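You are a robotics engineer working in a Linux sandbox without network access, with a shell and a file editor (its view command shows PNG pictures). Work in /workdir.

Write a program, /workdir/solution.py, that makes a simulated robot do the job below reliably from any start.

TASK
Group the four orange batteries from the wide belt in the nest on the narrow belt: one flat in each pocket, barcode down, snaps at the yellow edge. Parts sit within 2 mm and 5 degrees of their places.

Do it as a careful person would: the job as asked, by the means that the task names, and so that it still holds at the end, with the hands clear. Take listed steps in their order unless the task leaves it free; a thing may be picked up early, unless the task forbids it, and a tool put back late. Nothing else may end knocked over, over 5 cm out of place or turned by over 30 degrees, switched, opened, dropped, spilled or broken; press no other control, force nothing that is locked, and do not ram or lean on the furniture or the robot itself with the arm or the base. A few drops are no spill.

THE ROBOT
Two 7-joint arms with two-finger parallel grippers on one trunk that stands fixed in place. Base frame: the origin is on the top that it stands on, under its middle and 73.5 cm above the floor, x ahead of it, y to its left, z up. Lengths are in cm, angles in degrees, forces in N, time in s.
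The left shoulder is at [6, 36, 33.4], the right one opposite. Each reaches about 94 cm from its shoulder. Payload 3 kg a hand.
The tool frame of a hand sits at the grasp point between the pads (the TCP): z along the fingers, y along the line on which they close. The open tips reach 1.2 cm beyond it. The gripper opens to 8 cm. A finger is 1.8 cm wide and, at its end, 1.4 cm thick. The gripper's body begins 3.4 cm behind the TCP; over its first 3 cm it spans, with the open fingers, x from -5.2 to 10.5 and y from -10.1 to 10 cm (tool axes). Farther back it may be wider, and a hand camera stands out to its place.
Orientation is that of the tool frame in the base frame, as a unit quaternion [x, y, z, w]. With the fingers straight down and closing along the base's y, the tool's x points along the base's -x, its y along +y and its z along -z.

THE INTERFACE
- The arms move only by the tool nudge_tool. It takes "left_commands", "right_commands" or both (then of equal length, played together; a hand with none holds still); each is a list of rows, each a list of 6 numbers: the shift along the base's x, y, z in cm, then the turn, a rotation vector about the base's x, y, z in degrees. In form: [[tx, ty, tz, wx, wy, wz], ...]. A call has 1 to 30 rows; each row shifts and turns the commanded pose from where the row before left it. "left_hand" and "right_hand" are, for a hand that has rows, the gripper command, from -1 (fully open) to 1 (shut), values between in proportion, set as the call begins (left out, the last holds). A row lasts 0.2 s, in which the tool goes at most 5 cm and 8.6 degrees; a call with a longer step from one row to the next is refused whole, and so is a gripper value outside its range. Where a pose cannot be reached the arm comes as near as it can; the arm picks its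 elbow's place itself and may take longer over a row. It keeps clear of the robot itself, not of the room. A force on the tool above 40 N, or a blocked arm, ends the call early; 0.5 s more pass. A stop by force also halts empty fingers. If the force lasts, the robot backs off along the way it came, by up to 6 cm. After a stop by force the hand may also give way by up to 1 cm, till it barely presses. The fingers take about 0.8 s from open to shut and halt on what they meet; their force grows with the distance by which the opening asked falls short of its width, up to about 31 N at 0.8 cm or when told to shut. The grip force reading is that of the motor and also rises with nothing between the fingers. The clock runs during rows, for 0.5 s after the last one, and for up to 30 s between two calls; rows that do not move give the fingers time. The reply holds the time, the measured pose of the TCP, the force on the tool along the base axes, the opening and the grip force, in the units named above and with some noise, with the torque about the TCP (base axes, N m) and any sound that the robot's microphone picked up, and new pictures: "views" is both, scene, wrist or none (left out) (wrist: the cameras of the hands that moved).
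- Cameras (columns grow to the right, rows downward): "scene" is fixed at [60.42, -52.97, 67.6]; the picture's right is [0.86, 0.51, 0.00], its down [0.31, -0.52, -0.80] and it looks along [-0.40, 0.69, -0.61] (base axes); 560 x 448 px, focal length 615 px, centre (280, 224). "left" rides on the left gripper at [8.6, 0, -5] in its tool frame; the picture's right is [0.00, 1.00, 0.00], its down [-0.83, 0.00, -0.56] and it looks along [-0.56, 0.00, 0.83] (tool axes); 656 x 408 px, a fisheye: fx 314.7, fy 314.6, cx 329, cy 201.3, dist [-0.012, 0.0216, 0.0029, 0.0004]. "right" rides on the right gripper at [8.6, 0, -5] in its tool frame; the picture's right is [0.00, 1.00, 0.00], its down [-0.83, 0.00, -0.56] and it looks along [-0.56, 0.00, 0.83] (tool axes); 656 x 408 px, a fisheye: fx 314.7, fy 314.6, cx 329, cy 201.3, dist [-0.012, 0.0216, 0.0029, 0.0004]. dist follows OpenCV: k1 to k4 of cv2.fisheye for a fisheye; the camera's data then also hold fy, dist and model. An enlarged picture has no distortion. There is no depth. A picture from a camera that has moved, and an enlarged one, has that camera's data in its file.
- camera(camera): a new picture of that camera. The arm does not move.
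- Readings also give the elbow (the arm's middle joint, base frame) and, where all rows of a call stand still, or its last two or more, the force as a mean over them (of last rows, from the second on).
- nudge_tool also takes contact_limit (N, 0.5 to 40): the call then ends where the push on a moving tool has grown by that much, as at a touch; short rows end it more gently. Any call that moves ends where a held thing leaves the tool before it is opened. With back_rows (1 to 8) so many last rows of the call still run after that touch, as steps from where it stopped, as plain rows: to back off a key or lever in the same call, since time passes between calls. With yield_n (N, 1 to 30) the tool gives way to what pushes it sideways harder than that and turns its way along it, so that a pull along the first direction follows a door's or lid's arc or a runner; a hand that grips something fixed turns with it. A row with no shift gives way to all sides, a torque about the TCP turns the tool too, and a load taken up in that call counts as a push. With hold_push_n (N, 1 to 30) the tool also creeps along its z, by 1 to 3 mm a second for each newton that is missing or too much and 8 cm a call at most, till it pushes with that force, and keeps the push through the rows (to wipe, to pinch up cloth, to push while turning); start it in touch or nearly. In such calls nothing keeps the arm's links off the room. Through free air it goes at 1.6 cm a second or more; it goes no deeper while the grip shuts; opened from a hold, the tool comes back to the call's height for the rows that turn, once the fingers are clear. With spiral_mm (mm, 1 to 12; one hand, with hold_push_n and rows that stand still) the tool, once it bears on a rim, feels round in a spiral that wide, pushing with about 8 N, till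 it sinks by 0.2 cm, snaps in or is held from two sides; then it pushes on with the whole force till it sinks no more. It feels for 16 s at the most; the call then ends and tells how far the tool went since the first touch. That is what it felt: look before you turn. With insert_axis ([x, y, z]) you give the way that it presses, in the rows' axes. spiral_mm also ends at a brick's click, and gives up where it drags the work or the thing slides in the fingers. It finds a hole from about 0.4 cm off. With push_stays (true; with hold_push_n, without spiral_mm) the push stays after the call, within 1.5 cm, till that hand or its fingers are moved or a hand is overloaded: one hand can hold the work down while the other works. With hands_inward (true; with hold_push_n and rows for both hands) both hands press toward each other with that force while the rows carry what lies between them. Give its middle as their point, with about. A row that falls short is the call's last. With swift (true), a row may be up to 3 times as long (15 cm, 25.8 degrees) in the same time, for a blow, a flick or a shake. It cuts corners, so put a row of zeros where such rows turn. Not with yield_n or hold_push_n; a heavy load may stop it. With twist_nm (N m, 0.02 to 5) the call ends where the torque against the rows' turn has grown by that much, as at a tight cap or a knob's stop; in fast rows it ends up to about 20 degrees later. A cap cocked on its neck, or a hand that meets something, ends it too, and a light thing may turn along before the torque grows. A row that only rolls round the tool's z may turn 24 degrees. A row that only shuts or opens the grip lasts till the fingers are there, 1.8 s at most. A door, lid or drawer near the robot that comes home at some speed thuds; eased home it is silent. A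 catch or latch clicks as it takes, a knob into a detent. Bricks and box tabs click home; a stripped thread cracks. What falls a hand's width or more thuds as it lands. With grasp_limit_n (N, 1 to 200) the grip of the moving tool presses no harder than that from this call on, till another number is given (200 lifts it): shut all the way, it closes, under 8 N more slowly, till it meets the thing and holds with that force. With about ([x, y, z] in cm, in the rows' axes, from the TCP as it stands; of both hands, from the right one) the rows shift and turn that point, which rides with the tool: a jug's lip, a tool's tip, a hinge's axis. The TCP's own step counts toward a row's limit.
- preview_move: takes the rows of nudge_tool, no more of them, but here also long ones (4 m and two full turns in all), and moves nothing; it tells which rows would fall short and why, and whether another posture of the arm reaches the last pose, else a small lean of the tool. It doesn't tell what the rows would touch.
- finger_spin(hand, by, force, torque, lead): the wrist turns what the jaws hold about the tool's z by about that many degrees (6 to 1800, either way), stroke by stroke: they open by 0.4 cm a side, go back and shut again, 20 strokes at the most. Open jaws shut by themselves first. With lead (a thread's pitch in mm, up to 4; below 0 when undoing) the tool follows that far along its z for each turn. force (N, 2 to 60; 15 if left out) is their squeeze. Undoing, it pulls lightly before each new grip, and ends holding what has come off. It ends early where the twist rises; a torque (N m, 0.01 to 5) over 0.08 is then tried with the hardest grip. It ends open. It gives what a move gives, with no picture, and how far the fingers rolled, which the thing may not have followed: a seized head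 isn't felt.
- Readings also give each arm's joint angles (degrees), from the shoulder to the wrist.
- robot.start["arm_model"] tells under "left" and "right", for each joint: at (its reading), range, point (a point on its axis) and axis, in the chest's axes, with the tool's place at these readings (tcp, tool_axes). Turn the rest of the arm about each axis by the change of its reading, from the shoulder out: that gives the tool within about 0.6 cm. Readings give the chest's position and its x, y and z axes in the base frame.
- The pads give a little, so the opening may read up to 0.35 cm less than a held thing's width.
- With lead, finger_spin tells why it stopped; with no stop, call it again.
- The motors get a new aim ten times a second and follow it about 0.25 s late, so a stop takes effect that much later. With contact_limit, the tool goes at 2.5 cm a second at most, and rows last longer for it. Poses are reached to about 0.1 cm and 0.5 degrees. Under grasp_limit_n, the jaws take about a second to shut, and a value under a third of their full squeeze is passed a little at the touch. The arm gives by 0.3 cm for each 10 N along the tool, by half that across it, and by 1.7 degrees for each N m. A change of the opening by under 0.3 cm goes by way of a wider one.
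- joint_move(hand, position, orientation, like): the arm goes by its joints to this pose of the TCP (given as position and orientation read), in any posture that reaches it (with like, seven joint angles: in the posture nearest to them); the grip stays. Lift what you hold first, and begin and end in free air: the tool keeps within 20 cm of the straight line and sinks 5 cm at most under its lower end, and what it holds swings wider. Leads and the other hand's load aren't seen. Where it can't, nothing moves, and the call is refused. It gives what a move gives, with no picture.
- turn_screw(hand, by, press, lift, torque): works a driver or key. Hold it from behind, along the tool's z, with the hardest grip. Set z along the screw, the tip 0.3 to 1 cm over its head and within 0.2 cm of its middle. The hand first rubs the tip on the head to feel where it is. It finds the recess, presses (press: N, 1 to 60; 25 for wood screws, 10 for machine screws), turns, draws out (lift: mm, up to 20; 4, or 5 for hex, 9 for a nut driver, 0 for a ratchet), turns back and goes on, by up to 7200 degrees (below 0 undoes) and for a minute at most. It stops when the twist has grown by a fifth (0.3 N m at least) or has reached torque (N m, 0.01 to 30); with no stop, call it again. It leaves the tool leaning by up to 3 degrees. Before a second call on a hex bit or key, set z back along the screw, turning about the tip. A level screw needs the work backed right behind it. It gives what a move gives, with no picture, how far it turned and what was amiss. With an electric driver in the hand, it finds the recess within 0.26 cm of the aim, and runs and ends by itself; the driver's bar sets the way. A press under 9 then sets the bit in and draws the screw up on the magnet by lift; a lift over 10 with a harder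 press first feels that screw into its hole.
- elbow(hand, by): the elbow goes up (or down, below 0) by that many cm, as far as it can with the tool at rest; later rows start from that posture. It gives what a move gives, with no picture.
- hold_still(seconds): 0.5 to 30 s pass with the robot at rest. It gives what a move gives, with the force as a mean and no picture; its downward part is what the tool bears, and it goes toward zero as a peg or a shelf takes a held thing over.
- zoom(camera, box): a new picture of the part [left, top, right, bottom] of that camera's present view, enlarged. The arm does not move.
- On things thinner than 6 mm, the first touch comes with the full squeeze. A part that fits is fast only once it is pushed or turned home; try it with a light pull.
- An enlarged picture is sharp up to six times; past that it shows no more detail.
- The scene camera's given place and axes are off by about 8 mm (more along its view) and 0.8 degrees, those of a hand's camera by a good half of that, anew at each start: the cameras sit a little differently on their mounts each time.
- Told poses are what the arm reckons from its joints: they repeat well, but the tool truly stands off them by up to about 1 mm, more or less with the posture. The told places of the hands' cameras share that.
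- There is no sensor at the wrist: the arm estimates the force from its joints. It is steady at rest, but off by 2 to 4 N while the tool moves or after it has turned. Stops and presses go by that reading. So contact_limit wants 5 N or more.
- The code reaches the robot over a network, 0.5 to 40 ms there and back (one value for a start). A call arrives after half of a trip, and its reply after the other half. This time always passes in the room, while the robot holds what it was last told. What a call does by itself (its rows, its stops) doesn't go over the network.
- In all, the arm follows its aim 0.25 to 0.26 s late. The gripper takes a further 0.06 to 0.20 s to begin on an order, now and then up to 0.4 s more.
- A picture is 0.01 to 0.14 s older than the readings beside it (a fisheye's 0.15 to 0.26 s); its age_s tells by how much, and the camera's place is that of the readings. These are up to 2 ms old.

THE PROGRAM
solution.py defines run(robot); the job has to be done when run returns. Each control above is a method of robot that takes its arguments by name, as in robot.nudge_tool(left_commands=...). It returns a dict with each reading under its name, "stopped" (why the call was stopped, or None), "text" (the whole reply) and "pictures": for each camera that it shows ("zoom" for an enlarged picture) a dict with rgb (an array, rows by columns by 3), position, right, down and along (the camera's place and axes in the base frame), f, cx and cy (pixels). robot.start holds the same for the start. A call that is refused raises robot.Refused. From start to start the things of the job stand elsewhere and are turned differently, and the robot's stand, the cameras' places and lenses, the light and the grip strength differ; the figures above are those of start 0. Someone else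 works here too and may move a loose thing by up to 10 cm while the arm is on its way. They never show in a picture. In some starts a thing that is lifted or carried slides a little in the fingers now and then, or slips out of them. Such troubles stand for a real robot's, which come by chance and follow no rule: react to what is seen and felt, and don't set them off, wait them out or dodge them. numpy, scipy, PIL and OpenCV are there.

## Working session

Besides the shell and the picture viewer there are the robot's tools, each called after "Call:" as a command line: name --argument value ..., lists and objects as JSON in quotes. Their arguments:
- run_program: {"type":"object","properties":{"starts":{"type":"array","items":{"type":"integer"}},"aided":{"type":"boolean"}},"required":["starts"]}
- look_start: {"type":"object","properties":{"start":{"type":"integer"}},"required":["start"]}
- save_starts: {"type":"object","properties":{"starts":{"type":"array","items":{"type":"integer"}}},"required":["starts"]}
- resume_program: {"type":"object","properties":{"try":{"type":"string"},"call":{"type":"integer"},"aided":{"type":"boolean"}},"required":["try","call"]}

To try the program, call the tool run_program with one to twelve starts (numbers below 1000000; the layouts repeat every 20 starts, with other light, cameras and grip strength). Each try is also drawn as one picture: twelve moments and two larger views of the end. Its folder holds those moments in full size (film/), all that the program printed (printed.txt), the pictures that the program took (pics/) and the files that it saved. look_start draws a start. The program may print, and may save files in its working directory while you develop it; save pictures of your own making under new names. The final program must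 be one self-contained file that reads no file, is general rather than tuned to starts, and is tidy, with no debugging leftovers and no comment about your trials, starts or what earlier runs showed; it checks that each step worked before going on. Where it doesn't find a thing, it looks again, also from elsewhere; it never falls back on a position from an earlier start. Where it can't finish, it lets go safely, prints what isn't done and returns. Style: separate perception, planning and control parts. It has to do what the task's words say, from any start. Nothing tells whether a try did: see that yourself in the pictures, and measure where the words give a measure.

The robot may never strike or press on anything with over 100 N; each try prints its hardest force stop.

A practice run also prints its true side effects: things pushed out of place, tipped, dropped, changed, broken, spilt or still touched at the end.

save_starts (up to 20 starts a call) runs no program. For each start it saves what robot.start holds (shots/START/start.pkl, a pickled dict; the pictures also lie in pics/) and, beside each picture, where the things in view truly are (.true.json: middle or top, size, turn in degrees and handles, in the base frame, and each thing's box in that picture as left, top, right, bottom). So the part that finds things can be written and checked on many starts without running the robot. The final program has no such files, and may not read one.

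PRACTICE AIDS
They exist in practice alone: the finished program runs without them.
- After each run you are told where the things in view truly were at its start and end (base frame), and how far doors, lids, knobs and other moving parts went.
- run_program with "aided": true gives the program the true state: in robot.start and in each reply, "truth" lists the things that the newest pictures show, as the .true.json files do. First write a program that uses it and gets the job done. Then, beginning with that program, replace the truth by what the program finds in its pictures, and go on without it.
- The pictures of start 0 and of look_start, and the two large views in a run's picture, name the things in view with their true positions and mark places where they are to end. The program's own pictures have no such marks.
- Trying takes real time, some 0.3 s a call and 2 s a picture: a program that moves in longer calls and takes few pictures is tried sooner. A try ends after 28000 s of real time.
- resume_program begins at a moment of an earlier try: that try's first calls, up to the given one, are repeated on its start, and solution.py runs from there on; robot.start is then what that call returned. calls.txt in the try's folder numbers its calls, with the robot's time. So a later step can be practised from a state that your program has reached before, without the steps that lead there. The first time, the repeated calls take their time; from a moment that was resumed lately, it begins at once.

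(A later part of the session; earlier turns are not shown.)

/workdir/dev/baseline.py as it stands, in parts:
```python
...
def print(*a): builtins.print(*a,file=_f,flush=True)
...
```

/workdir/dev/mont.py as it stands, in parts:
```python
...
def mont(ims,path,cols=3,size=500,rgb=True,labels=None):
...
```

```bash
cd /workdir; ls -la . dev runs; cat dev/p0_head.py; cat dev/p1_perc.py
```

```text
.:
total 36
drwxr-xr-x  7 agent agent 4096 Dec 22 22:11 .
drwxr-xr-x 22 root  root  4096 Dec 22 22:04 ..
drwxr-xr-x  2 agent agent 4096 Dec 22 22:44 dev
drwxr-xr-x  2 agent agent 4096 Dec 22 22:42 pics
drwxr-xr-x 22 agent agent 4096 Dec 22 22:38 runs
drwxr-xr-x 22 agent agent 4096 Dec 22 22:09 shots
-rw-r--r--  1 agent agent 6344 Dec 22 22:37 solution.py
drwxr-xr-x  3 agent agent 4096 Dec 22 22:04 start0

dev:
total 76
drwxr-xr-x 2 agent agent  4096 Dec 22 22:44 .
drwxr-xr-x 7 agent agent  4096 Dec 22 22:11 ..
-rw-r--r-- 1 agent agent  1764 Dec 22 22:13 base.py
-rw-r--r-- 1 agent agent  8323 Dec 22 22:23 baseline.py
-rw-r--r-- 1 agent agent  2534 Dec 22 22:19 kin.py
-rw-r--r-- 1 agent agent   764 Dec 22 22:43 lib.py
-rw-r--r-- 1 agent agent   696 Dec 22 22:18 m0.npy
-rw-r--r-- 1 agent agent  3707 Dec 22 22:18 meas.py
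-rw-r--r-- 1 agent agent   802 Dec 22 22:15 mont.py
-rw-r--r-- 1 agent agent  8663 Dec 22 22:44 mounts.pkl
-rw-r--r-- 1 agent agent  3841 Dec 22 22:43 p0_head.py
-rw-r--r-- 1 agent agent 12176 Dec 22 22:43 p1_perc.py
-rw-r--r-- 1 agent agent   671 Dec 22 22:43 t_cal.py

runs:
total 88
drwxr-xr-x 22 agent agent 4096 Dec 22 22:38 .
drwxr-xr-x  7 agent agent 4096 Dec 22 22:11 ..
drwxr-xr-x  3 agent agent 4096 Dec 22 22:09 002_start1
drwxr-xr-x  4 agent agent 4096 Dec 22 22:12 003_start0
drwxr-xr-x  4 agent agent 4096 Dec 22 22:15 004_start0
drwxr-xr-x  4 agent agent 4096 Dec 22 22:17 005_start2
drwxr-xr-x  4 agent agent 4096 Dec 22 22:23 006_start0
drwxr-xr-x  4 agent agent 4096 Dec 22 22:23 006_start1
drwxr-xr-x  4 agent agent 4096 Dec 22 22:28 007_start12
drwxr-xr-x  4 agent agent 4096 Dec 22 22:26 007_start13
drwxr-xr-x  4 agent agent 4096 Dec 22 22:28 007_start15
drwxr-xr-x  4 agent agent 4096 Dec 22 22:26 007_start16
drwxr-xr-x  4 agent agent 4096 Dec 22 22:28 007_start18
drwxr-xr-x  4 agent agent 4096 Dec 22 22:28 007_start19
drwxr-xr-x  4 agent agent 4096 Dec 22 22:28 007_start3
drwxr-xr-x  4 agent agent 4096 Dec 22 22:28 007_start4
drwxr-xr-x  4 agent agent 4096 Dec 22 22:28 007_start5
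drwxr-xr-x  4 agent agent 4096 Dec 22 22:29 007_start6
drwxr-xr-x  4 agent agent 4096 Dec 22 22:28 007_start7
drwxr-xr-x  4 agent agent 4096 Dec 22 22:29 007_start8
drwxr-xr-x  4 agent agent 4096 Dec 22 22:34 008_start13
drwxr-xr-x  4 agent agent 4096 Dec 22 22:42 009_start4
"""Group the four orange batteries in the nest: flat, barcode down, snaps at the yellow edge.

Lengths are in cm and angles in degrees; the belts' top is the plane z = 0 of the base frame.
A battery's frame has x toward the snaps and z out of the label, the face opposite the barcode.
The nest's frame has x toward the yellow edge and y along the row of pockets.
"""
import itertools
from dataclasses import dataclass

import cv2
import numpy as np
from scipy import ndimage, sparse
from scipy.optimize import least_squares
from scipy.sparse.csgraph import dijkstra
from scipy.spatial.transform import Rotation

# ======================================================================================
# The parts and basic geometry
# ======================================================================================

HALF = np.array([2.25, 1.325, 0.875])       # half the size of a battery's body
BEVEL = 0.13                                # radius of its edges
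SNAP_LENGTH = 0.35
STRIPE_EDGE = -1.09                         # the label's black stripe lies beyond this y
# What is not orange on each face (axis, side): two ranges in the other axes and its density.
PRINT = {
    (2, 1): [(-2.3, 2.3, -1.4, STRIPE_EDGE, 1.0), (-1.9, 1.0, -0.69, -0.11, 0.4),
             (-1.9, 0.6, 0.33, 0.69, 0.3), (-1.9, -0.5, 0.83, 1.15, 0.25),
             (1.28, 1.97, -0.23, 0.57, 0.75)],
    (2, -1): [(-1.38, -0.28, -1.07, 1.07, 1.0), (-1.9, -1.68, -1.0, 1.0, 0.4),
              (0.3, 1.2, -1.0, 1.0, 0.2), (1.67, 1.98, -1.05, 1.05, 0.4)],
    (1, 1): [(-1.67, 1.67, -0.18, 0.18, 0.45)],
    (1, -1): [(-1.67, 1.67, -0.18, 0.18, 0.45), (-2.3, 2.3, 0.77, 0.9, 1.0)],
    (0, 1): [(-1.25, 1.25, -0.9, 0.9, 1.0)],
}

POCKETS = 4
PITCH = 4.2
NEST_HALF = np.array([3.0, 8.6])
FLOOR, WALL_TOP, YELLOW_TOP = 1.1, 1.8, 1.35
POCKET_HALF_WIDTH = 1.365
POCKET_BACK, POCKET_FRONT = -2.465, 2.155
WALL, YELLOW_WALL = 0.49, 0.73              # thicknesses
LEAD_IN = (0.175, 0.29)                     # width and height of the black walls' chamfer

UP = np.array([0.0, 0.0, 1.0])
CORNERS = np.array(list(itertools.product((-1, 1), repeat=3))) * HALF


def unit(v):
    return v / np.maximum(np.linalg.norm(v, axis=-1, keepdims=True), 1e-9)


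def turn(vector):
    """Rotation matrix of a rotation vector."""
    return Rotation.from_rotvec(vector, degrees=True).as_matrix()


def turn_between(first, second):
    """Rotation vector, about the outer axes, that takes one orientation to another."""
    return Rotation.from_matrix(second @ first.T).as_rotvec(degrees=True)


def heading(v):
    return np.degrees(np.arctan2(v[1], v[0]))


def wrap(angle):
    return (angle + 180) % 360 - 180


class Pose:
    """A frame: its origin p and its axes, the columns of R."""

    def __init__(self, p=(0, 0, 0), R=np.eye(3)):
        self.p, self.R = np.array(p, float), np.array(R, float)

    def __matmul__(self, other):
        return Pose(self.p + self.R @ other.p, self.R @ other.R)

    def inverse(self):
        return Pose(-self.R.T @ self.p, self.R.T)

    def outer(self, points):
        return np.asarray(points) @ self.R.T + self.p

    def inner(self, points):
        return (np.asarray(points) - self.p) @ self.R

    def moved(self, shift, rotation=(0, 0, 0)):
        return Pose(self.p + shift, turn(rotation) @ self.R)

    def near(self, other, distance, angle):
        return (np.linalg.norm(self.p - other.p) <= distance
                and np.linalg.norm(turn_between(self.R, other.R)) <= angle)


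def resting_height(R):
    """How far a battery's middle is above its lowest corner."""
    return np.abs(R[2]) @ HALF


def seat(nest, pocket):
    """The pose of a battery that sits as it should in a pocket."""
    y = (pocket - (POCKETS - 1) / 2) * PITCH
    return nest @ Pose([(POCKET_BACK + POCKET_FRONT) / 2, y, FLOOR + HALF[2]])


# ======================================================================================
# Perception
# ======================================================================================

class View:
    """A white-balanced picture with its camera; mount corrects the camera's told place."""

    def __init__(self, picture, mount=Pose()):
        axes = np.column_stack([picture["right"], picture["down"], picture["along"]])
        self.told = Pose(picture["position"], Rotation.from_matrix(axes).as_matrix())
        self.camera = self.told @ mount
        self.focal = np.array([picture["f"], picture.get("fy", picture["f"])])
        self.centre = np.array([picture["cx"], picture["cy"]])
        self.distortion = picture["dist"] if picture.get("model") == "fisheye" else None
        rgb = cv2.GaussianBlur(np.asarray(picture["rgb"], np.float32), (0, 0), 0.8)
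        self.size = np.array(rgb.shape[1::-1])
        some = rgb[::4, ::4].reshape(-1, 3)
        grey = some[(some.min(1) > 0.72 * some.max(1)) & (some.min(1) > 40) & (some.max(1) < 245)]
        if len(grey) > 50:
            rgb = rgb / np.median(grey / grey[:, 1:2], axis=0)
        red, green, self.blue = cv2.split(rgb)
        self.light = green
        self.orange = np.clip(np.minimum.reduce([
            red - self.blue, 2.2 * (red - 1.35 * green + 0.35 * self.blue),
            3.5 * (green - self.blue)]), 0, None)
        self.purity = self.orange / (red + 20)
        self.yellow = np.clip(green - self.blue - 0.8 * np.abs(red - green), 0, None) / (green + 20)

    def project(self, points, camera=None):
        q = (camera or self.camera).inner(points)
        if self.distortion is None:
            return q[..., :2] / np.maximum(q[..., 2:], 1e-3) * self.focal + self.centre
        theta = np.arctan2(np.linalg.norm(q[..., :2], axis=-1, keepdims=True), q[..., 2:])
        bent = theta * np.polyval([*self.distortion[::-1], 1], theta ** 2)
        return unit(q[..., :2]) * bent * self.focal + self.centre

    def inside(self, pixels):
        return np.all((pixels >= 1) & (pixels <= self.size - 2), axis=-1)

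    def scale(self, point):
        """Pixels per cm at a point."""
        return self.focal[0] / np.linalg.norm(point - self.camera.p)


def sample(channel, pixels):
    return ndimage.map_coordinates(channel, [pixels[..., 1], pixels[..., 0]], order=1)


@dataclass
class Edges:
    """Model points with the picture edges that were found for them."""
    points: np.ndarray
    pixels: np.ndarray
    normals: np.ndarray
    sought: int

    def misses(self, view, pose, camera=None):
        """How far, in cm at the thing, each model point lies beside its edge."""
        offsets = view.project(pose.outer(self.points), camera) - self.pixels
        return (offsets * self.normals).sum(1) / view.scale(pose.p)


def find_edges(view, channel, pose, outline, reach, least_step):
    """Seek, within reach across a model's outline, where the channel rises most going inward."""
    points, along, inward = outline
    pixels = view.project(pose.outer(points))
    tangents = view.project(pose.outer(points + 0.05 * along)) - pixels
    normals = unit(tangents[:, ::-1] * [-1, 1])
    inner = view.project(pose.outer(points + 0.01 * inward)) - pixels
    normals *= np.sign((inner * normals).sum(1, keepdims=True))
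    span = int(reach * view.scale(pose.p)) + 3
    steps = np.arange(-span, span + 1)
    lines = pixels[:, None] + normals[:, None] * steps[:, None]
    profiles = np.mean([sample(channel, lines + k * tangents[:, None]) for k in (-1, 0, 1)], axis=0)
    slopes = ndimage.gaussian_filter1d(profiles, 1.0, axis=1, order=1, mode="nearest")
    rows, best = np.arange(len(points)), slopes[:, 1:-1].argmax(1) + 1
    before, peak, after = (slopes[rows, best + k] for k in (-1, 0, 1))
    offsets = steps[best] + 0.5 * (before - after) / np.minimum(before - 2 * peak + after, -1e-6)
    seen = view.inside(lines).all(1)
    good = seen & (peak > least_step) & (peak >= before) & (peak >= after)
    return Edges(points[good], (pixels + normals * offsets[:, None])[good], normals[good], seen.sum())


def robust_fit(residuals, count):
    return least_squares(residuals, np.zeros(count), loss="cauchy", max_nfev=12).x


# ---- the nest ------------------------------------------------------------------------

def nest_walls():
    """Each wall as (axis it runs along, its middle, its two faces, is it the yellow one)."""
    for pocket in range(POCKETS):
        x, y, _ = seat(Pose(), pocket).p
        yield 0, x, y - POCKET_HALF_WIDTH - WALL, y - POCKET_HALF_WIDTH, False
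        yield 0, x, y + POCKET_HALF_WIDTH, y + POCKET_HALF_WIDTH + WALL, False
        yield 1, y, POCKET_BACK - WALL, POCKET_BACK, False
        yield 1, y, POCKET_FRONT, POCKET_FRONT + YELLOW_WALL, True


def nest_outline(view, nest, batteries):
    """Points on the walls' contours that no battery hides from the camera."""
    eye, rows = nest.inner(view.camera.p), []
    for axis, middle, low, high, yellow in nest_walls():
        top, (wide, deep) = (YELLOW_TOP, (0.04, 0.07)) if yellow else (WALL_TOP, LEAD_IN)
        section = np.array([[low, FLOOR], [low, top - deep], [low + wide, top],
                            [high - wide, top], [high, top - deep], [high, FLOOR]])
        slant = (section[:, 0] - eye[1 - axis]) / (eye[2] - section[:, 1])
        along, across = np.eye(3)[axis], np.eye(3)[1 - axis]
        stations = np.linspace(-0.8, 0.8, 7) if axis else np.linspace(-1.6, 1.6, 9)
        for (side, z), sign in ((section[slant.argmin()], 1), (section[slant.argmax()], -1)):
            rows += [((middle + s) * along + side * across + z * UP, along, sign * across)
                     for s in stations]
    rows = np.array(rows)
    for battery in batteries:
        rays = nest.outer(rows[:, 0]) - view.camera.p
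        rows = rows[~trace(battery, view.camera.p, rays, HALF + 0.15)[0]]
    return rows.transpose(1, 0, 2)


def fit_nest(views, nest, batteries=(), mount=None, reaches=(0.45, 0.3, 0.15, 0.07)):
    """Refine the nest's pose, and the camera's mount too if one is given.

    Returns the pose, the mount and the share of the outline that was found in its place.
    """
    def varied(x):
        return (nest.moved([x[0], x[1], 0], x[2] * UP),
                None if mount is None else mount.moved(x[3:6], x[6:9]))

    def residuals(x):
        pose, fix = varied(x)
        terms = [found.misses(view, pose, fix and view.told @ fix) / (reach / 3)
                 for view, found in zip(views, edges)]
        if fix:
            terms += [fix.p, turn_between(np.eye(3), fix.R)]
        return np.concatenate(terms + [0.01 * x])

    for reach in reaches:
        edges = [find_edges(view, -view.blue, nest, nest_outline(view, nest, batteries), reach, 4)
                 for view in views]
        nest, mount = varied(robust_fit(residuals, 3 if mount is None else 9))
        for view in views if mount else ():
            view.camera = view.told @ mount
    hits = sum((np.abs(found.misses(view, nest)) < 0.04).sum() for view, found in zip(views, edges))
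    return nest, mount, hits / max(sum(found.sought for found in edges), 60)


# ---- batteries -----------------------------------------------------------------------

def trace(pose, eye, rays, half=HALF):
    """Rays against a box: which ones hit, the axis of the face and the spot in the box's frame."""
    origin, directions = pose.inner(eye), rays @ pose.R + 1e-12
    enter = (-np.sign(directions) * half - origin) / directions
    leave = (np.sign(directions) * half - origin) / directions
    depth = enter.max(-1)
    return depth < leave.min(-1), enter.argmax(-1), origin + directions * depth[..., None]


def paint(pose, eye, rays):
    """How orange a battery would look along each ray, and which rays hit it."""
    hit, face, spot = trace(pose, eye, rays)
    look = hit.astype(np.float32)
    sides = np.sign(pose.inner(eye))
    for (axis, side), marks in PRINT.items():
        if side == sides[axis]:
            u, v = (spot[..., k] for k in range(3) if k != axis)
            on_face = hit & (face == axis)
            for u0, u1, v0, v1, density in marks:
                look[on_face & (u > u0) & (u < u1) & (v > v0) & (v < v1)] = 1 - density
    return look, hit


class Patch:
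    """An undistorted cut-out round a point: 1 where it is orange, whatever the light, else 0."""

    def __init__(self, view, point, radius, step, others=()):
        self.eye = view.camera.p
        ahead = point - self.eye
        right = unit(np.cross(view.camera.R[:, 1], ahead))
        down = unit(np.cross(ahead, right))
        count = 2 * round(radius / step) + 1
        fine = (np.arange(3 * count) - (3 * count - 1) / 2) * step / 3
        rays = ahead + fine[None, :, None] * right + fine[:, None, None] * down
        purity = sample(view.purity, view.project(self.eye + rays))
        level = ndimage.maximum_filter(ndimage.uniform_filter(purity, 3), round(2.1 / step) | 1)
        look = np.clip(2 * purity / np.maximum(level, 0.22) - 0.6, 0, 1)
        self.look = cv2.resize(look, (count, count), interpolation=cv2.INTER_AREA)
        self.rays = rays[1::3, 1::3]
        for other in others:
            self.look[trace(other, self.eye, self.rays, HALF + 0.05)[0]] = 0

    def likeness(self, pose):
        """Correlation of a battery's print with the picture, 0 if its place is not orange."""
        look, hit = paint(pose, self.eye, self.rays)
        hit = ndimage.binary_erosion(hit)
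        if hit.sum() < 50 or self.look[hit].mean() < 0.7 * look[hit].mean():
            return 0.0
        a, b = (cv2.GaussianBlur(np.where(hit, x - x[hit].mean(), 0), (0, 0), 1.3)[hit]
                for x in (look, self.look))
        return float(a @ b / np.sqrt((a @ a + 0.1) * (b @ b + 0.1)))


def battery_outline(eye):
    """Points on the border of a battery's orange, as seen from a place in its own frame."""
    rows, axes = [], np.eye(3)
    for (a, b), sa, sb in itertools.product(itertools.permutations(range(3), 2), (-1, 1), (-1, 1)):
        # Go from face a over the rounded edge toward face b, till the orange ends or turns away.
        first, second, along = sa * axes[a], sb * axes[b], axes[3 - a - b]
        core = (first + second) * (HALF - BEVEL)
        u, v = (eye - core) @ first, (eye - core) @ second
        if (a, sa) == (0, 1) or u <= BEVEL:
            continue
        angle = np.arctan2(v, u) + np.arccos(BEVEL / np.hypot(u, v))
        if (b, sb) == (0, 1):
            angle = min(angle, END_BORDER)
        elif (a, sa, b, sb) == (1, -1, 2, 1):
            angle = min(angle, STRIPE_BORDER)
        if (a, sa, b, sb) == (2, 1, 1, -1):
            point = np.array([0, STRIPE_EDGE, HALF[2]])
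        elif angle < np.pi / 2:
            point = core + BEVEL * (np.cos(angle) * first + np.sin(angle) * second)
        else:
            continue
        length = along @ HALF - 0.25
        rows += [(point + s * along, along, -second)
                 for s in np.linspace(-length, length, round(12 * length))]
    return np.array(rows).reshape(-1, 3, 3).transpose(1, 0, 2)

END_BORDER, STRIPE_BORDER = 1.2, 0.4

# How far a fit may take a battery from its first guess: shifts, then turns, in the guess's frame.
LOOSE = np.array([3, 3, 3, 60, 60, 60])


def fit_battery(view, guess, leeway, reaches=(0.5, 0.3, 0.15, 0.08)):
    """Refine a battery's pose; also returns the share of its outline found in its place."""
    def varied(x):
        return guess @ Pose(x[:3], turn(x[3:]))

    def residuals(step):
        misses = edges.misses(view, varied(x + step * units)) / (reach / 4)
        return np.concatenate([misses, np.repeat((x + step * units) / leeway / 4, 16)])

    x, units = np.zeros(6), np.minimum(leeway, [0.3, 0.3, 0.3, 8, 8, 8])
    for reach in reaches:
        outline = battery_outline(varied(x).inner(view.camera.p))
        edges = find_edges(view, view.orange, varied(x), outline, reach, 2.5)
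        x = x + robust_fit(residuals, 6) * units
    pose = varied(x)
    close = np.abs(edges.misses(view, pose)) < max(0.035, 1.2 / view.scale(pose.p))
    return pose, close.sum() / max(len(outline[0]), 1)
```

```bash
cd /workdir/dev; cat base.py; cat kin.py; cat lib.py; cat mont.py; cat t_cal.py; cat baseline.py; nproc; free -g
```

```text
import numpy as np, pickle, cv2
from scipy.spatial.transform import Rotation as Rot
DOWN = np.diag([-1.,1.,-1.])
def tool(yaw=0, pitch=0, roll=0):
    return (Rot.from_euler('z',yaw,degrees=True)*Rot.from_euler('x',roll,degrees=True)*Rot.from_euler('y',pitch,degrees=True)).as_matrix()@DOWN
class A:
    def __init__(s, robot):
        s.r=robot; s.last=robot.start; s.log=[]
    def pose(s,h):
        return np.array(s.last[h+'_position']), Rot.from_quat(s.last[h+'_orientation']).as_matrix()
    def go(s,h,p,R,step=4,**kw):
        p0,R0=s.pose(h)
        d=np.array(p,float)-p0; w=Rot.from_matrix(R@R0.T).as_rotvec(degrees=True)
        n=int(max(1,np.ceil(np.linalg.norm(d)/step),np.ceil(np.linalg.norm(w)/8)))
        row=[*map(float,d/n),*map(float,w/n)]
        while n>0:
            k=min(n,30); n-=k
            s.last=s.r.nudge_tool(**{h+'_commands':[row]*k},**kw)
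            if s.last['stopped']: break
        p1,R1=s.pose(h)
        print('go',h,np.round(p,2),'err',np.round(p1-p,2),np.round(Rot.from_matrix(R1@R.T).as_rotvec(degrees=True),2),s.last['stopped'],s.last[h+'_contact_force'],s.last[h+'_width'],s.last[h+'_joint angles'])
        return s.last
    def cam(s,c,tag=''):
        r=s.r.camera(camera=c); s.log.append((tag,c,r['pictures'][c],{k:v for k,v in s.last.items() if k!='pictures'},r.get('truth'))); return r['pictures'][c]
    def zoom(s,c,box,tag=''):
        r=s.r.zoom(camera=c,box=[int(b) for b in box]); p=r['pictures']['zoom']

        s.log.append((tag,c,p,{k:v for k,v in s.last.items() if k!='pictures'},r.get('truth'))); return p
    def save(s): pickle.dump(s.log,open('log.pkl','wb'))
CAMP=np.array([8.6,0,-5.08]); CAMA=np.array([-.562,0,.827])
def view(target,dist,R):
    return np.array(target)-R@CAMA*dist-R@CAMP
class Kinematics:
    def __init__(self, start, side):
        model = start["arm_model"][side]
        chest, axes = np.array(start["chest position"]), np.array(start["chest axes"])
        self.at = np.radians(model["at"])
        self.low, self.high = np.radians(model["range"]).T
        self.points = chest + np.array(model["point"]) @ axes
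        self.axes = np.array(model["axis"]) @ axes
        self.tcp = chest + np.array(model["tcp"]) @ axes
        self.tool = Rot.from_matrix((np.array(model["tool_axes"]) @ axes).T).as_matrix()
        self.shoulder = self.points[0]

    def forward(self, q):
        turns = Rot.from_rotvec(self.axes * (q - self.at)[:, None]).as_matrix()
        R, t, points, axes = np.eye(3), np.zeros(3), [], []
        for turn, point, axis in zip(turns, self.points, self.axes):
            points.append(R @ point + t)
            axes.append(R @ axis)
            t = t + R @ (point - turn @ point)
            R = R @ turn
        tcp = R @ self.tcp + t
        return tcp, R @ self.tool, np.vstack([np.cross(axes, tcp - points).T, np.transpose(axes)])

    def solve(self, p, R, seed, margin=4.0):
        low, high = self.low + np.radians(margin), self.high - np.radians(margin)
        q = np.clip(seed, low, high)
        scale = np.array([1, 1, 1, 25, 25, 25])
        for _ in range(80):
            tcp, tool, J = self.forward(q)
            e = scale * np.r_[p - tcp, Rot.from_matrix(R @ tool.T).as_rotvec()]
            if np.linalg.norm(e) < 0.03:
                return q
            ease = np.array([1, 1, 0.3, 1, 0.6, 1, 1.5])
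            for _ in range(2):
                A = scale[:, None] * J * ease
                step = ease * (A.T @ np.linalg.solve(A @ A.T + 0.5 * np.eye(6), e))
                ease = np.where(((q <= low) & (step < 0)) | ((q >= high) & (step > 0)), 0, ease)
            q = np.clip(q + step * min(1, 0.3 / np.abs(step).max()), low, high)
        return None

    def posture(self, p, R):
        d = p - self.shoulder
        for swivel in (0, 35, -35):
            az = np.arctan2(d[1], d[0]) * np.sign(self.axes[0][2])
            q = np.radians([-swivel, 20, swivel, 120, 0, 40, 0]) + np.r_[az, np.zeros(6)]
            _, tool, J = self.forward(q)
            roll = Rot.from_matrix(R @ tool.T).as_rotvec() @ J[3:, 6]
            mid = (self.low[6] + self.high[6]) / 2
            q[6] = (roll - mid + np.pi) % (2 * np.pi) - np.pi + mid
            q = self.solve(p, R, q)
            if q is not None:
                return q
        return None
import pickle,glob,time,sys
for f in ['p0_head.py','p1_perc.py']+sorted(glob.glob('p1b*.py'))+sorted(glob.glob('p2*.py')): exec(compile(open(f).read(),f,'exec'))
from mont import mont
np.set_printoptions(precision=2,suppress=True,linewidth=160)
def tpose(b):
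    R=turn((b['yaw']-90)*UP); return Pose(np.array(b['centre'])-R[:,0]*SNAP_LENGTH/2,R)
def tnest(L):
    return [x for l in L for x in l[4] if 'nest' in x['name']][0]
def tcp(st,h): return Pose(st[h+'_position'],Rotation.from_quat(st[h+'_orientation']).as_matrix())
def draw(pic,view,pts,col=(0,255,0),im=None):
    im=pic['rgb'].copy() if im is None else im
    for u in view.project(pts): cv2.circle(im,tuple(np.round(np.clip(u,-1e4,1e4)*8).astype(int).tolist()),12,col,-1,cv2.LINE_AA,3)
    return im
import cv2,numpy as np
def mont(ims,path,cols=3,size=500,rgb=True,labels=None):
    out=[]
    for i,im in enumerate(ims):
        if im.ndim==2: im=np.dstack([im]*3)
        if rgb: im=im[...,::-1]
        s=size/max(im.shape[:2]); im=cv2.resize(np.ascontiguousarray(im),None,fx=s,fy=s,interpolation=cv2.INTER_AREA if s<1 else cv2.INTER_LINEAR)[:size,:size]
        out.append(im)
    H=max(i.shape[0] for i in out); W=max(i.shape[1] for i in out)
    o2=[]
    for i,im in enumerate(out):
        o=np.zeros((H,W,3),np.uint8); o[:im.shape[0],:im.shape[1]]=im
        if labels is not None: cv2.putText(o,str(labels[i]),(3,14),0,0.45,(0,255,0),1)
        o2.append(o)
    while len(o2)%cols: o2.append(o2[0]*0)
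    cv2.imwrite(path,np.vstack([np.hstack(o2[r:r+cols]) for r in range(0,len(o2),cols)]))
from lib import *
M={}
for f in sorted(glob.glob('../runs/00[67]*/log.pkl')):
    L=pickle.load(open(f,'rb')); tn=tnest(L)
    for h in('left','right'):
        ls=[l for l in L if l[0]=='nest' and l[1]==h]
        if h=='right': ls=ls[1:]
        if not ls: continue
        t=time.time(); V=[View(l[2]) for l in ls]
        bs=[tpose(b) for b in ls[0][4] if 'rech' in b['name']]
        n,m,q=fit_nest(V,Pose([*tn['centre'][:2],0]),bs,Pose())
        M[f,h]=(m.p,m.R,n.p,n.R)
        print(f[12:19],h[0],len(V),n.p[:2]-tn['centre'][:2],round(heading(n.R[:,0]),2),m.p,turn_between(np.eye(3),m.R),round(q,2),round(time.time()-t,1))
pickle.dump(M,open('mounts.pkl','wb'))
import numpy as np, pickle, cv2
from scipy.spatial.transform import Rotation as Rot
DOWN = np.diag([-1.,1.,-1.])
def tool(yaw=0, pitch=0, roll=0):
    return (Rot.from_euler('z',yaw,degrees=True)*Rot.from_euler('x',roll,degrees=True)*Rot.from_euler('y',pitch,degrees=True)).as_matrix()@DOWN
class A:
    def __init__(s, robot):
        s.r=robot; s.last=robot.start; s.log=[]
    def pose(s,h):
        return np.array(s.last[h+'_position']), Rot.from_quat(s.last[h+'_orientation']).as_matrix()
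    def go(s,h,p,R,step=4,**kw):
        p0,R0=s.pose(h)
        d=np.array(p,float)-p0; w=Rot.from_matrix(R@R0.T).as_rotvec(degrees=True)
        n=int(max(1,np.ceil(np.linalg.norm(d)/step),np.ceil(np.linalg.norm(w)/8)))
        row=[*map(float,d/n),*map(float,w/n)]
        while n>0:
            k=min(n,30); n-=k
            s.last=s.r.nudge_tool(**{h+'_commands':[row]*k},**kw)
            if s.last['stopped']: break
        p1,R1=s.pose(h)
        print('go',h,np.round(p,2),'err',np.round(p1-p,2),np.round(Rot.from_matrix(R1@R.T).as_rotvec(degrees=True),2),s.last['stopped'],s.last[h+'_contact_force'],s.last[h+'_width'],s.last[h+'_joint angles'])
        return s.last
    def cam(s,c,tag=''):
        r=s.r.camera(camera=c); s.log.append((tag,c,r['pictures'][c],{k:v for k,v in s.last.items() if k!='pictures'},r.get('truth'))); return r['pictures'][c]
    def zoom(s,c,box,tag=''):
        r=s.r.zoom(camera=c,box=[int(b) for b in box]); p=r['pictures']['zoom']

        s.log.append((tag,c,p,{k:v for k,v in s.last.items() if k!='pictures'},r.get('truth'))); return p
    def save(s): pickle.dump(s.log,open('log.pkl','wb'))
CAMP=np.array([8.6,0,-5.08]); CAMA=np.array([-.562,0,.827])
def view(target,dist,R):
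    return np.array(target)-R@CAMA*dist-R@CAMP
class Kinematics:
    def __init__(self, start, side):
        model = start["arm_model"][side]
        chest, axes = np.array(start["chest position"]), np.array(start["chest axes"])
        self.at = np.radians(model["at"])
        self.low, self.high = np.radians(model["range"]).T
        self.points = chest + np.array(model["point"]) @ axes
        self.axes = np.array(model["axis"]) @ axes
        self.tcp = chest + np.array(model["tcp"]) @ axes
        self.tool = Rot.from_matrix((np.array(model["tool_axes"]) @ axes).T).as_matrix()
        self.shoulder = self.points[0]

    def forward(self, q):
        turns = Rot.from_rotvec(self.axes * (q - self.at)[:, None]).as_matrix()
        R, t, points, axes = np.eye(3), np.zeros(3), [], []
        for turn, point, axis in zip(turns, self.points, self.axes):
            points.append(R @ point + t)
            axes.append(R @ axis)
            t = t + R @ (point - turn @ point)
            R = R @ turn
        tcp = R @ self.tcp + t
        return tcp, R @ self.tool, np.vstack([np.cross(axes, tcp - points).T, np.transpose(axes)])

    def solve(self, p, R, seed, margin=4.0):
        low, high = self.low + np.radians(margin), self.high - np.radians(margin)
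        q = np.clip(seed, low, high)
        scale = np.array([1, 1, 1, 25, 25, 25])
        for _ in range(80):
            tcp, tool, J = self.forward(q)
            e = scale * np.r_[p - tcp, Rot.from_matrix(R @ tool.T).as_rotvec()]
            if np.linalg.norm(e) < 0.03:
                return q
            ease = np.array([1, 1, 0.3, 1, 0.6, 1, 1.5])
            for _ in range(2):
                A = scale[:, None] * J * ease
                step = ease * (A.T @ np.linalg.solve(A @ A.T + 0.5 * np.eye(6), e))
                ease = np.where(((q <= low) & (step < 0)) | ((q >= high) & (step > 0)), 0, ease)
            q = np.clip(q + step * min(1, 0.3 / np.abs(step).max()), low, high)
        return None

    def posture(self, p, R):
        d = p - self.shoulder
        for swivel in (0, 35, -35):
            az = np.arctan2(d[1], d[0]) * np.sign(self.axes[0][2])
            q = np.radians([-swivel, 20, swivel, 120, 0, 40, 0]) + np.r_[az, np.zeros(6)]
            _, tool, J = self.forward(q)
            roll = Rot.from_matrix(R @ tool.T).as_rotvec() @ J[3:, 6]
            mid = (self.low[6] + self.high[6]) / 2
            q[6] = (roll - mid + np.pi) % (2 * np.pi) - np.pi + mid
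            q = self.solve(p, R, q)
            if q is not None:
                return q
        return None
import time,builtins
_f=open('mylog.txt','w')
def print(*a): builtins.print(*a,file=_f,flush=True)
def grip(w): return 1-w/4.0
def bats(t): return [x for x in t if 'rechar' in x['name']]
def show(a,tag): print(tag,[(x['centre'],x['yaw'],x['tilt']) for x in bats(a.log[-1][4])])
def run(robot):
    global _f; _f=open('mylog.txt','w')
    a=A(robot); K={h:Kinematics(robot.start,h) for h in('left','right')}
    def jm(h,p,R):
        p=np.array(p,float); q=K[h].posture(p,R); t=time.time()
        if q is None: print('REFUSED noik',h,p); return False
        try:
            a.last=robot.joint_move(hand=h,position=p.tolist(),orientation=Rot.from_matrix(R).as_quat().tolist(),like=np.degrees(q).tolist())
        except robot.Refused as e:
            print('REFUSED',h,p,e); return False
        print('jm',h,np.round(p,1),np.round(np.degrees(q)),a.last[h+'_joint angles'],np.round(a.pose(h)[0]-p,2),a.last['clock'],round(time.time()-t,1)); return True
    park={'left':[56,46,30],'right':[56,-46,30]}
    jm('left',park['left'],tool())
    R=tool(0,34); jm('right',view([42,-10,0],38,R),R); a.cam('right','survey'); show(a,'survey')
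    a.cam('scene','scene')
    jm('right',view([54,2,0],30,R),R); a.zoom('right',[179,51,479,351],'nest')
    nest=np.array([x for l in a.log for x in l[4] if 'nest' in x['name']][0]['centre'])
    B=list({tuple(x['centre']):x for l in a.log for x in bats(l[4])}.values()); cur='right'; seen=set()
    for k,b in enumerate(sorted(B,key=lambda b:b['centre'][1])):
        c=np.array(b['centre']); h=min(K,key=lambda h:abs(np.linalg.norm((c-K[h].shoulder)[:2])-50))
        if h!=cur: jm(cur,park[cur],tool()); cur=h
        sg=1 if h=='right' else -1
        if h not in seen:
            seen.add(h)
            for y,p in [(0,20),(170*sg,10),(85*sg,10)]:
                R=tool(y,p); jm(h,view(nest,22,R),R); a.zoom(h,[189,61,469,341],'nest')
        for it in range(3):
            c=np.array(b['centre']); yaw=b['yaw']+270; flip=0
            q=K[h].posture(np.r_[c[:2],2],tool(yaw))
            if q is None or not -190<np.degrees(q[6])<100: flip=180
            R=tool(yaw+flip)
            if not jm(h,[*c[:2],11],R): break
            a.zoom(h,[264,111,394,241],'bat')
            a.go(h,[*c[:2],4.5],R,**{h+'_hand':grip(4.2)})
            a.cam(h,'hover'); show(a,'hover')
            b2=min(bats(a.log[-1][4]),key=lambda x:np.linalg.norm(x['centre']-c))
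            if np.linalg.norm(b2['centre']-c)<0.3: break
            print('MOVED',c,b2); b=b2
        if np.linalg.norm(a.pose(h)[0][:2]-c[:2])>1: continue
        c[:2]-=0.16*np.array([np.cos(np.radians(yaw)),np.sin(np.radians(yaw))])
        a.go(h,[*c[:2],4.5],R,**{h+'_hand':grip(4.2)})
        a.go(h,[*c[:2],2.1],R,step=.5,contact_limit=8)
        a.last=robot.nudge_tool(**{h+'_commands':[[0]*6],h+'_hand':1})
        a.zoom(h,[249,208,409,388],'held'); show(a,'grasped')
        a.go(h,[*c[:2],5],R,step=1); a.zoom(h,[249,208,409,388],'held'); show(a,'lifted')
        tgt=nest+[-0.16,(k-1.5)*4.2,0]
        j7=a.last[h+'_joint angles'][6]; j7b=np.degrees(K[h].posture(np.r_[tgt[:2],5],tool(flip))[6])
        dy=(-yaw+180)%360-180; dy=min([dy,dy+360,dy-360],key=lambda d:abs(d+sg*(j7b-j7)))
        for f in (.5,1):
            r=a.go(h,[*(c+f*(tgt-c))[:2],5],tool(yaw+flip+f*dy),step=3)
            if r['stopped']: print('STOP',r['text'][:400]); break
        a.zoom(h,[179,148,479,388],'over'); show(a,'over')
        if a.last[h+'_width']<2:
            print('LOST'); a.go(h,a.pose(h)[0]+[0,0,10],a.pose(h)[1],**{h+'_hand':-1}); a.cam(h,'lost'); show(a,'lost'); continue
        R=tool(flip)
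        a.go(h,[*tgt[:2],4.2],R)
        r=a.go(h,[*tgt[:2],2.7],R,step=.15,contact_limit=8)
        a.zoom(h,[179,148,479,388],'in'); show(a,'in')
        a.last=robot.nudge_tool(**{h+'_commands':[[0]*6],h+'_hand':grip(2.95)}); print('opened',a.last[h+'_width'],a.last[h+'_contact_force'],a.last[h+'_position'])
        a.go(h,[*tgt[:2],12],R,step=1.5); a.zoom(h,[179,58,479,298],'done'); show(a,'done')
    a.save()
2
               total        used        free      shared  buff/cache   available
Mem:               3           0           3           0           0           3
Swap:              0           0           0
```

View /workdir/start0/pics/000_scene.png

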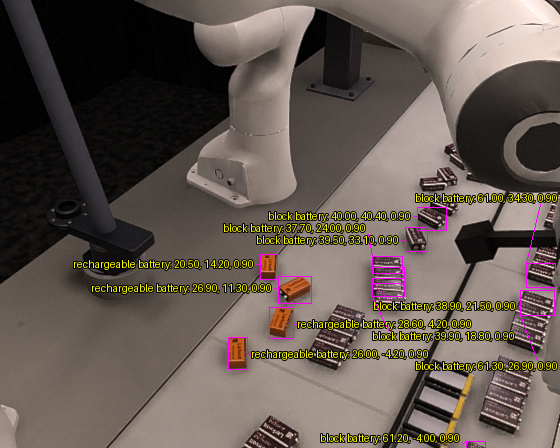

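```bash
cd /workdir/dev; cat > t0.py <<'E'
from lib import *
ims=[];lab=[]
for f in sorted(glob.glob('../runs/007*/log.pkl'))[:6]:
    L=pickle.load(open(f,'rb'))
    l=[l for l in L if l[0]=='survey'][0]; ims.append(l[2]['rgb']); lab.append(f[12:19])
mont(ims,'/tmp/m.png',2,656,labels=lab)
L=pickle.load(open('../runs/007_start4/log.pkl','rb'))
ls=L[2:14]
mont([l[2]['rgb'] for l in ls],'/tmp/m2.png',4,400,labels=[l[0] for l in ls])
print(L[0][4])
E
python t0.py
```

```text
[{'name': 'rechargeable battery', 'centre': [28.3, -18.9, 0.9], 'size': [2.6, 4.8, 1.7], 'yaw': -47.0, 'tilt': 0, 'foot_top_z': [0.0, 1.7]}, {'name': 'rechargeable battery', 'centre': [26.1, 17.6, 0.9], 'size': [2.6, 4.8, 1.7], 'yaw': -5.0, 'tilt': 0, 'foot_top_z': [0.0, 1.7]}, {'name': 'rechargeable battery', 'centre': [34.3, -5.6, 0.9], 'size': [2.6, 4.8, 1.7], 'yaw': -173.0, 'tilt': 0, 'foot_top_z': [0.0, 1.7]}, {'name': 'rechargeable battery', 'centre': [25.3, -0.9, 0.9], 'size': [2.6, 4.8, 1.7], 'yaw': 77.0, 'tilt': 0, 'foot_top_z': [0.0, 1.7]}, {'name': 'block battery', 'centre': [37.9, -13.0, 0.9], 'size': [2.6, 4.8, 1.7], 'yaw': 84.0, 'tilt': 0, 'foot_top_z': [0.0, 1.7]}, {'name': 'block battery', 'centre': [61.0, 42.7, 0.9], 'size': [2.6, 4.8, 1.7], 'yaw': 91.0, 'tilt': 0, 'foot_top_z': [0.0, 1.7]}, {'name': 'block battery', 'centre': [60.7, 50.3, 0.9], 'size': [2.6, 4.8, 1.7], 'yaw': 89.0, 'tilt': 0, 'foot_top_z': [0.0, 1.7]}, {'name': 'block battery', 'centre': [37.5, -15.8, 0.9], 'size': [2.6, 4.8, 1.7], 'yaw': 84.0, 'tilt': 0, 'foot_top_z': [0.0, 1.7]}, {'name': 'block battery', 'centre': [61.1, 39.9, 0.9], 'size': [2.6, 4.8, 1.7], 'yaw': 92.0, 'tilt': 0, 'foot_top_z': [0.0, 1.7]}, {'name': 'block battery', 'centre': [60.8, 53.1, 0.9], 'size': [2.6, 4.8, 1.7], 'yaw': 88.0, 'tilt': 0, 'foot_top_z':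 [0.0, 1.7]}, {'name': 'grouping nest', 'centre': [53.8, -0.5, 0.9], 'size': [17.2, 6.0, 1.8], 'yaw': 90.0, 'tilt': 0, 'foot_top_z': [0.0, 1.8]}, {'name': 'block battery', 'centre': [37.3, -18.6, 0.9], 'size': [2.6, 4.8, 1.7], 'yaw': 85.0, 'tilt': 0, 'foot_top_z': [0.0, 1.7]}, {'name': 'block battery', 'centre': [61.1, 37.1, 0.9], 'size': [2.6, 4.8, 1.7], 'yaw': 90.0, 'tilt': 0, 'foot_top_z': [0.0, 1.7]}, {'name': 'block battery', 'centre': [60.8, 55.9, 0.9], 'size': [2.6, 4.8, 1.7], 'yaw': 88.0, 'tilt': 0, 'foot_top_z': [0.0, 1.7]}, {'name': 'block battery', 'centre': [37.4, 1.4, 0.9], 'size': [2.6, 4.8, 1.7], 'yaw': 94.0, 'tilt': 0, 'foot_top_z': [0.0, 1.7]}, {'name': 'block battery', 'centre': [37.0, -21.4, 0.9], 'size': [2.6, 4.8, 1.7], 'yaw': 84.0, 'tilt': 0, 'foot_top_z': [0.0, 1.7]}]
```

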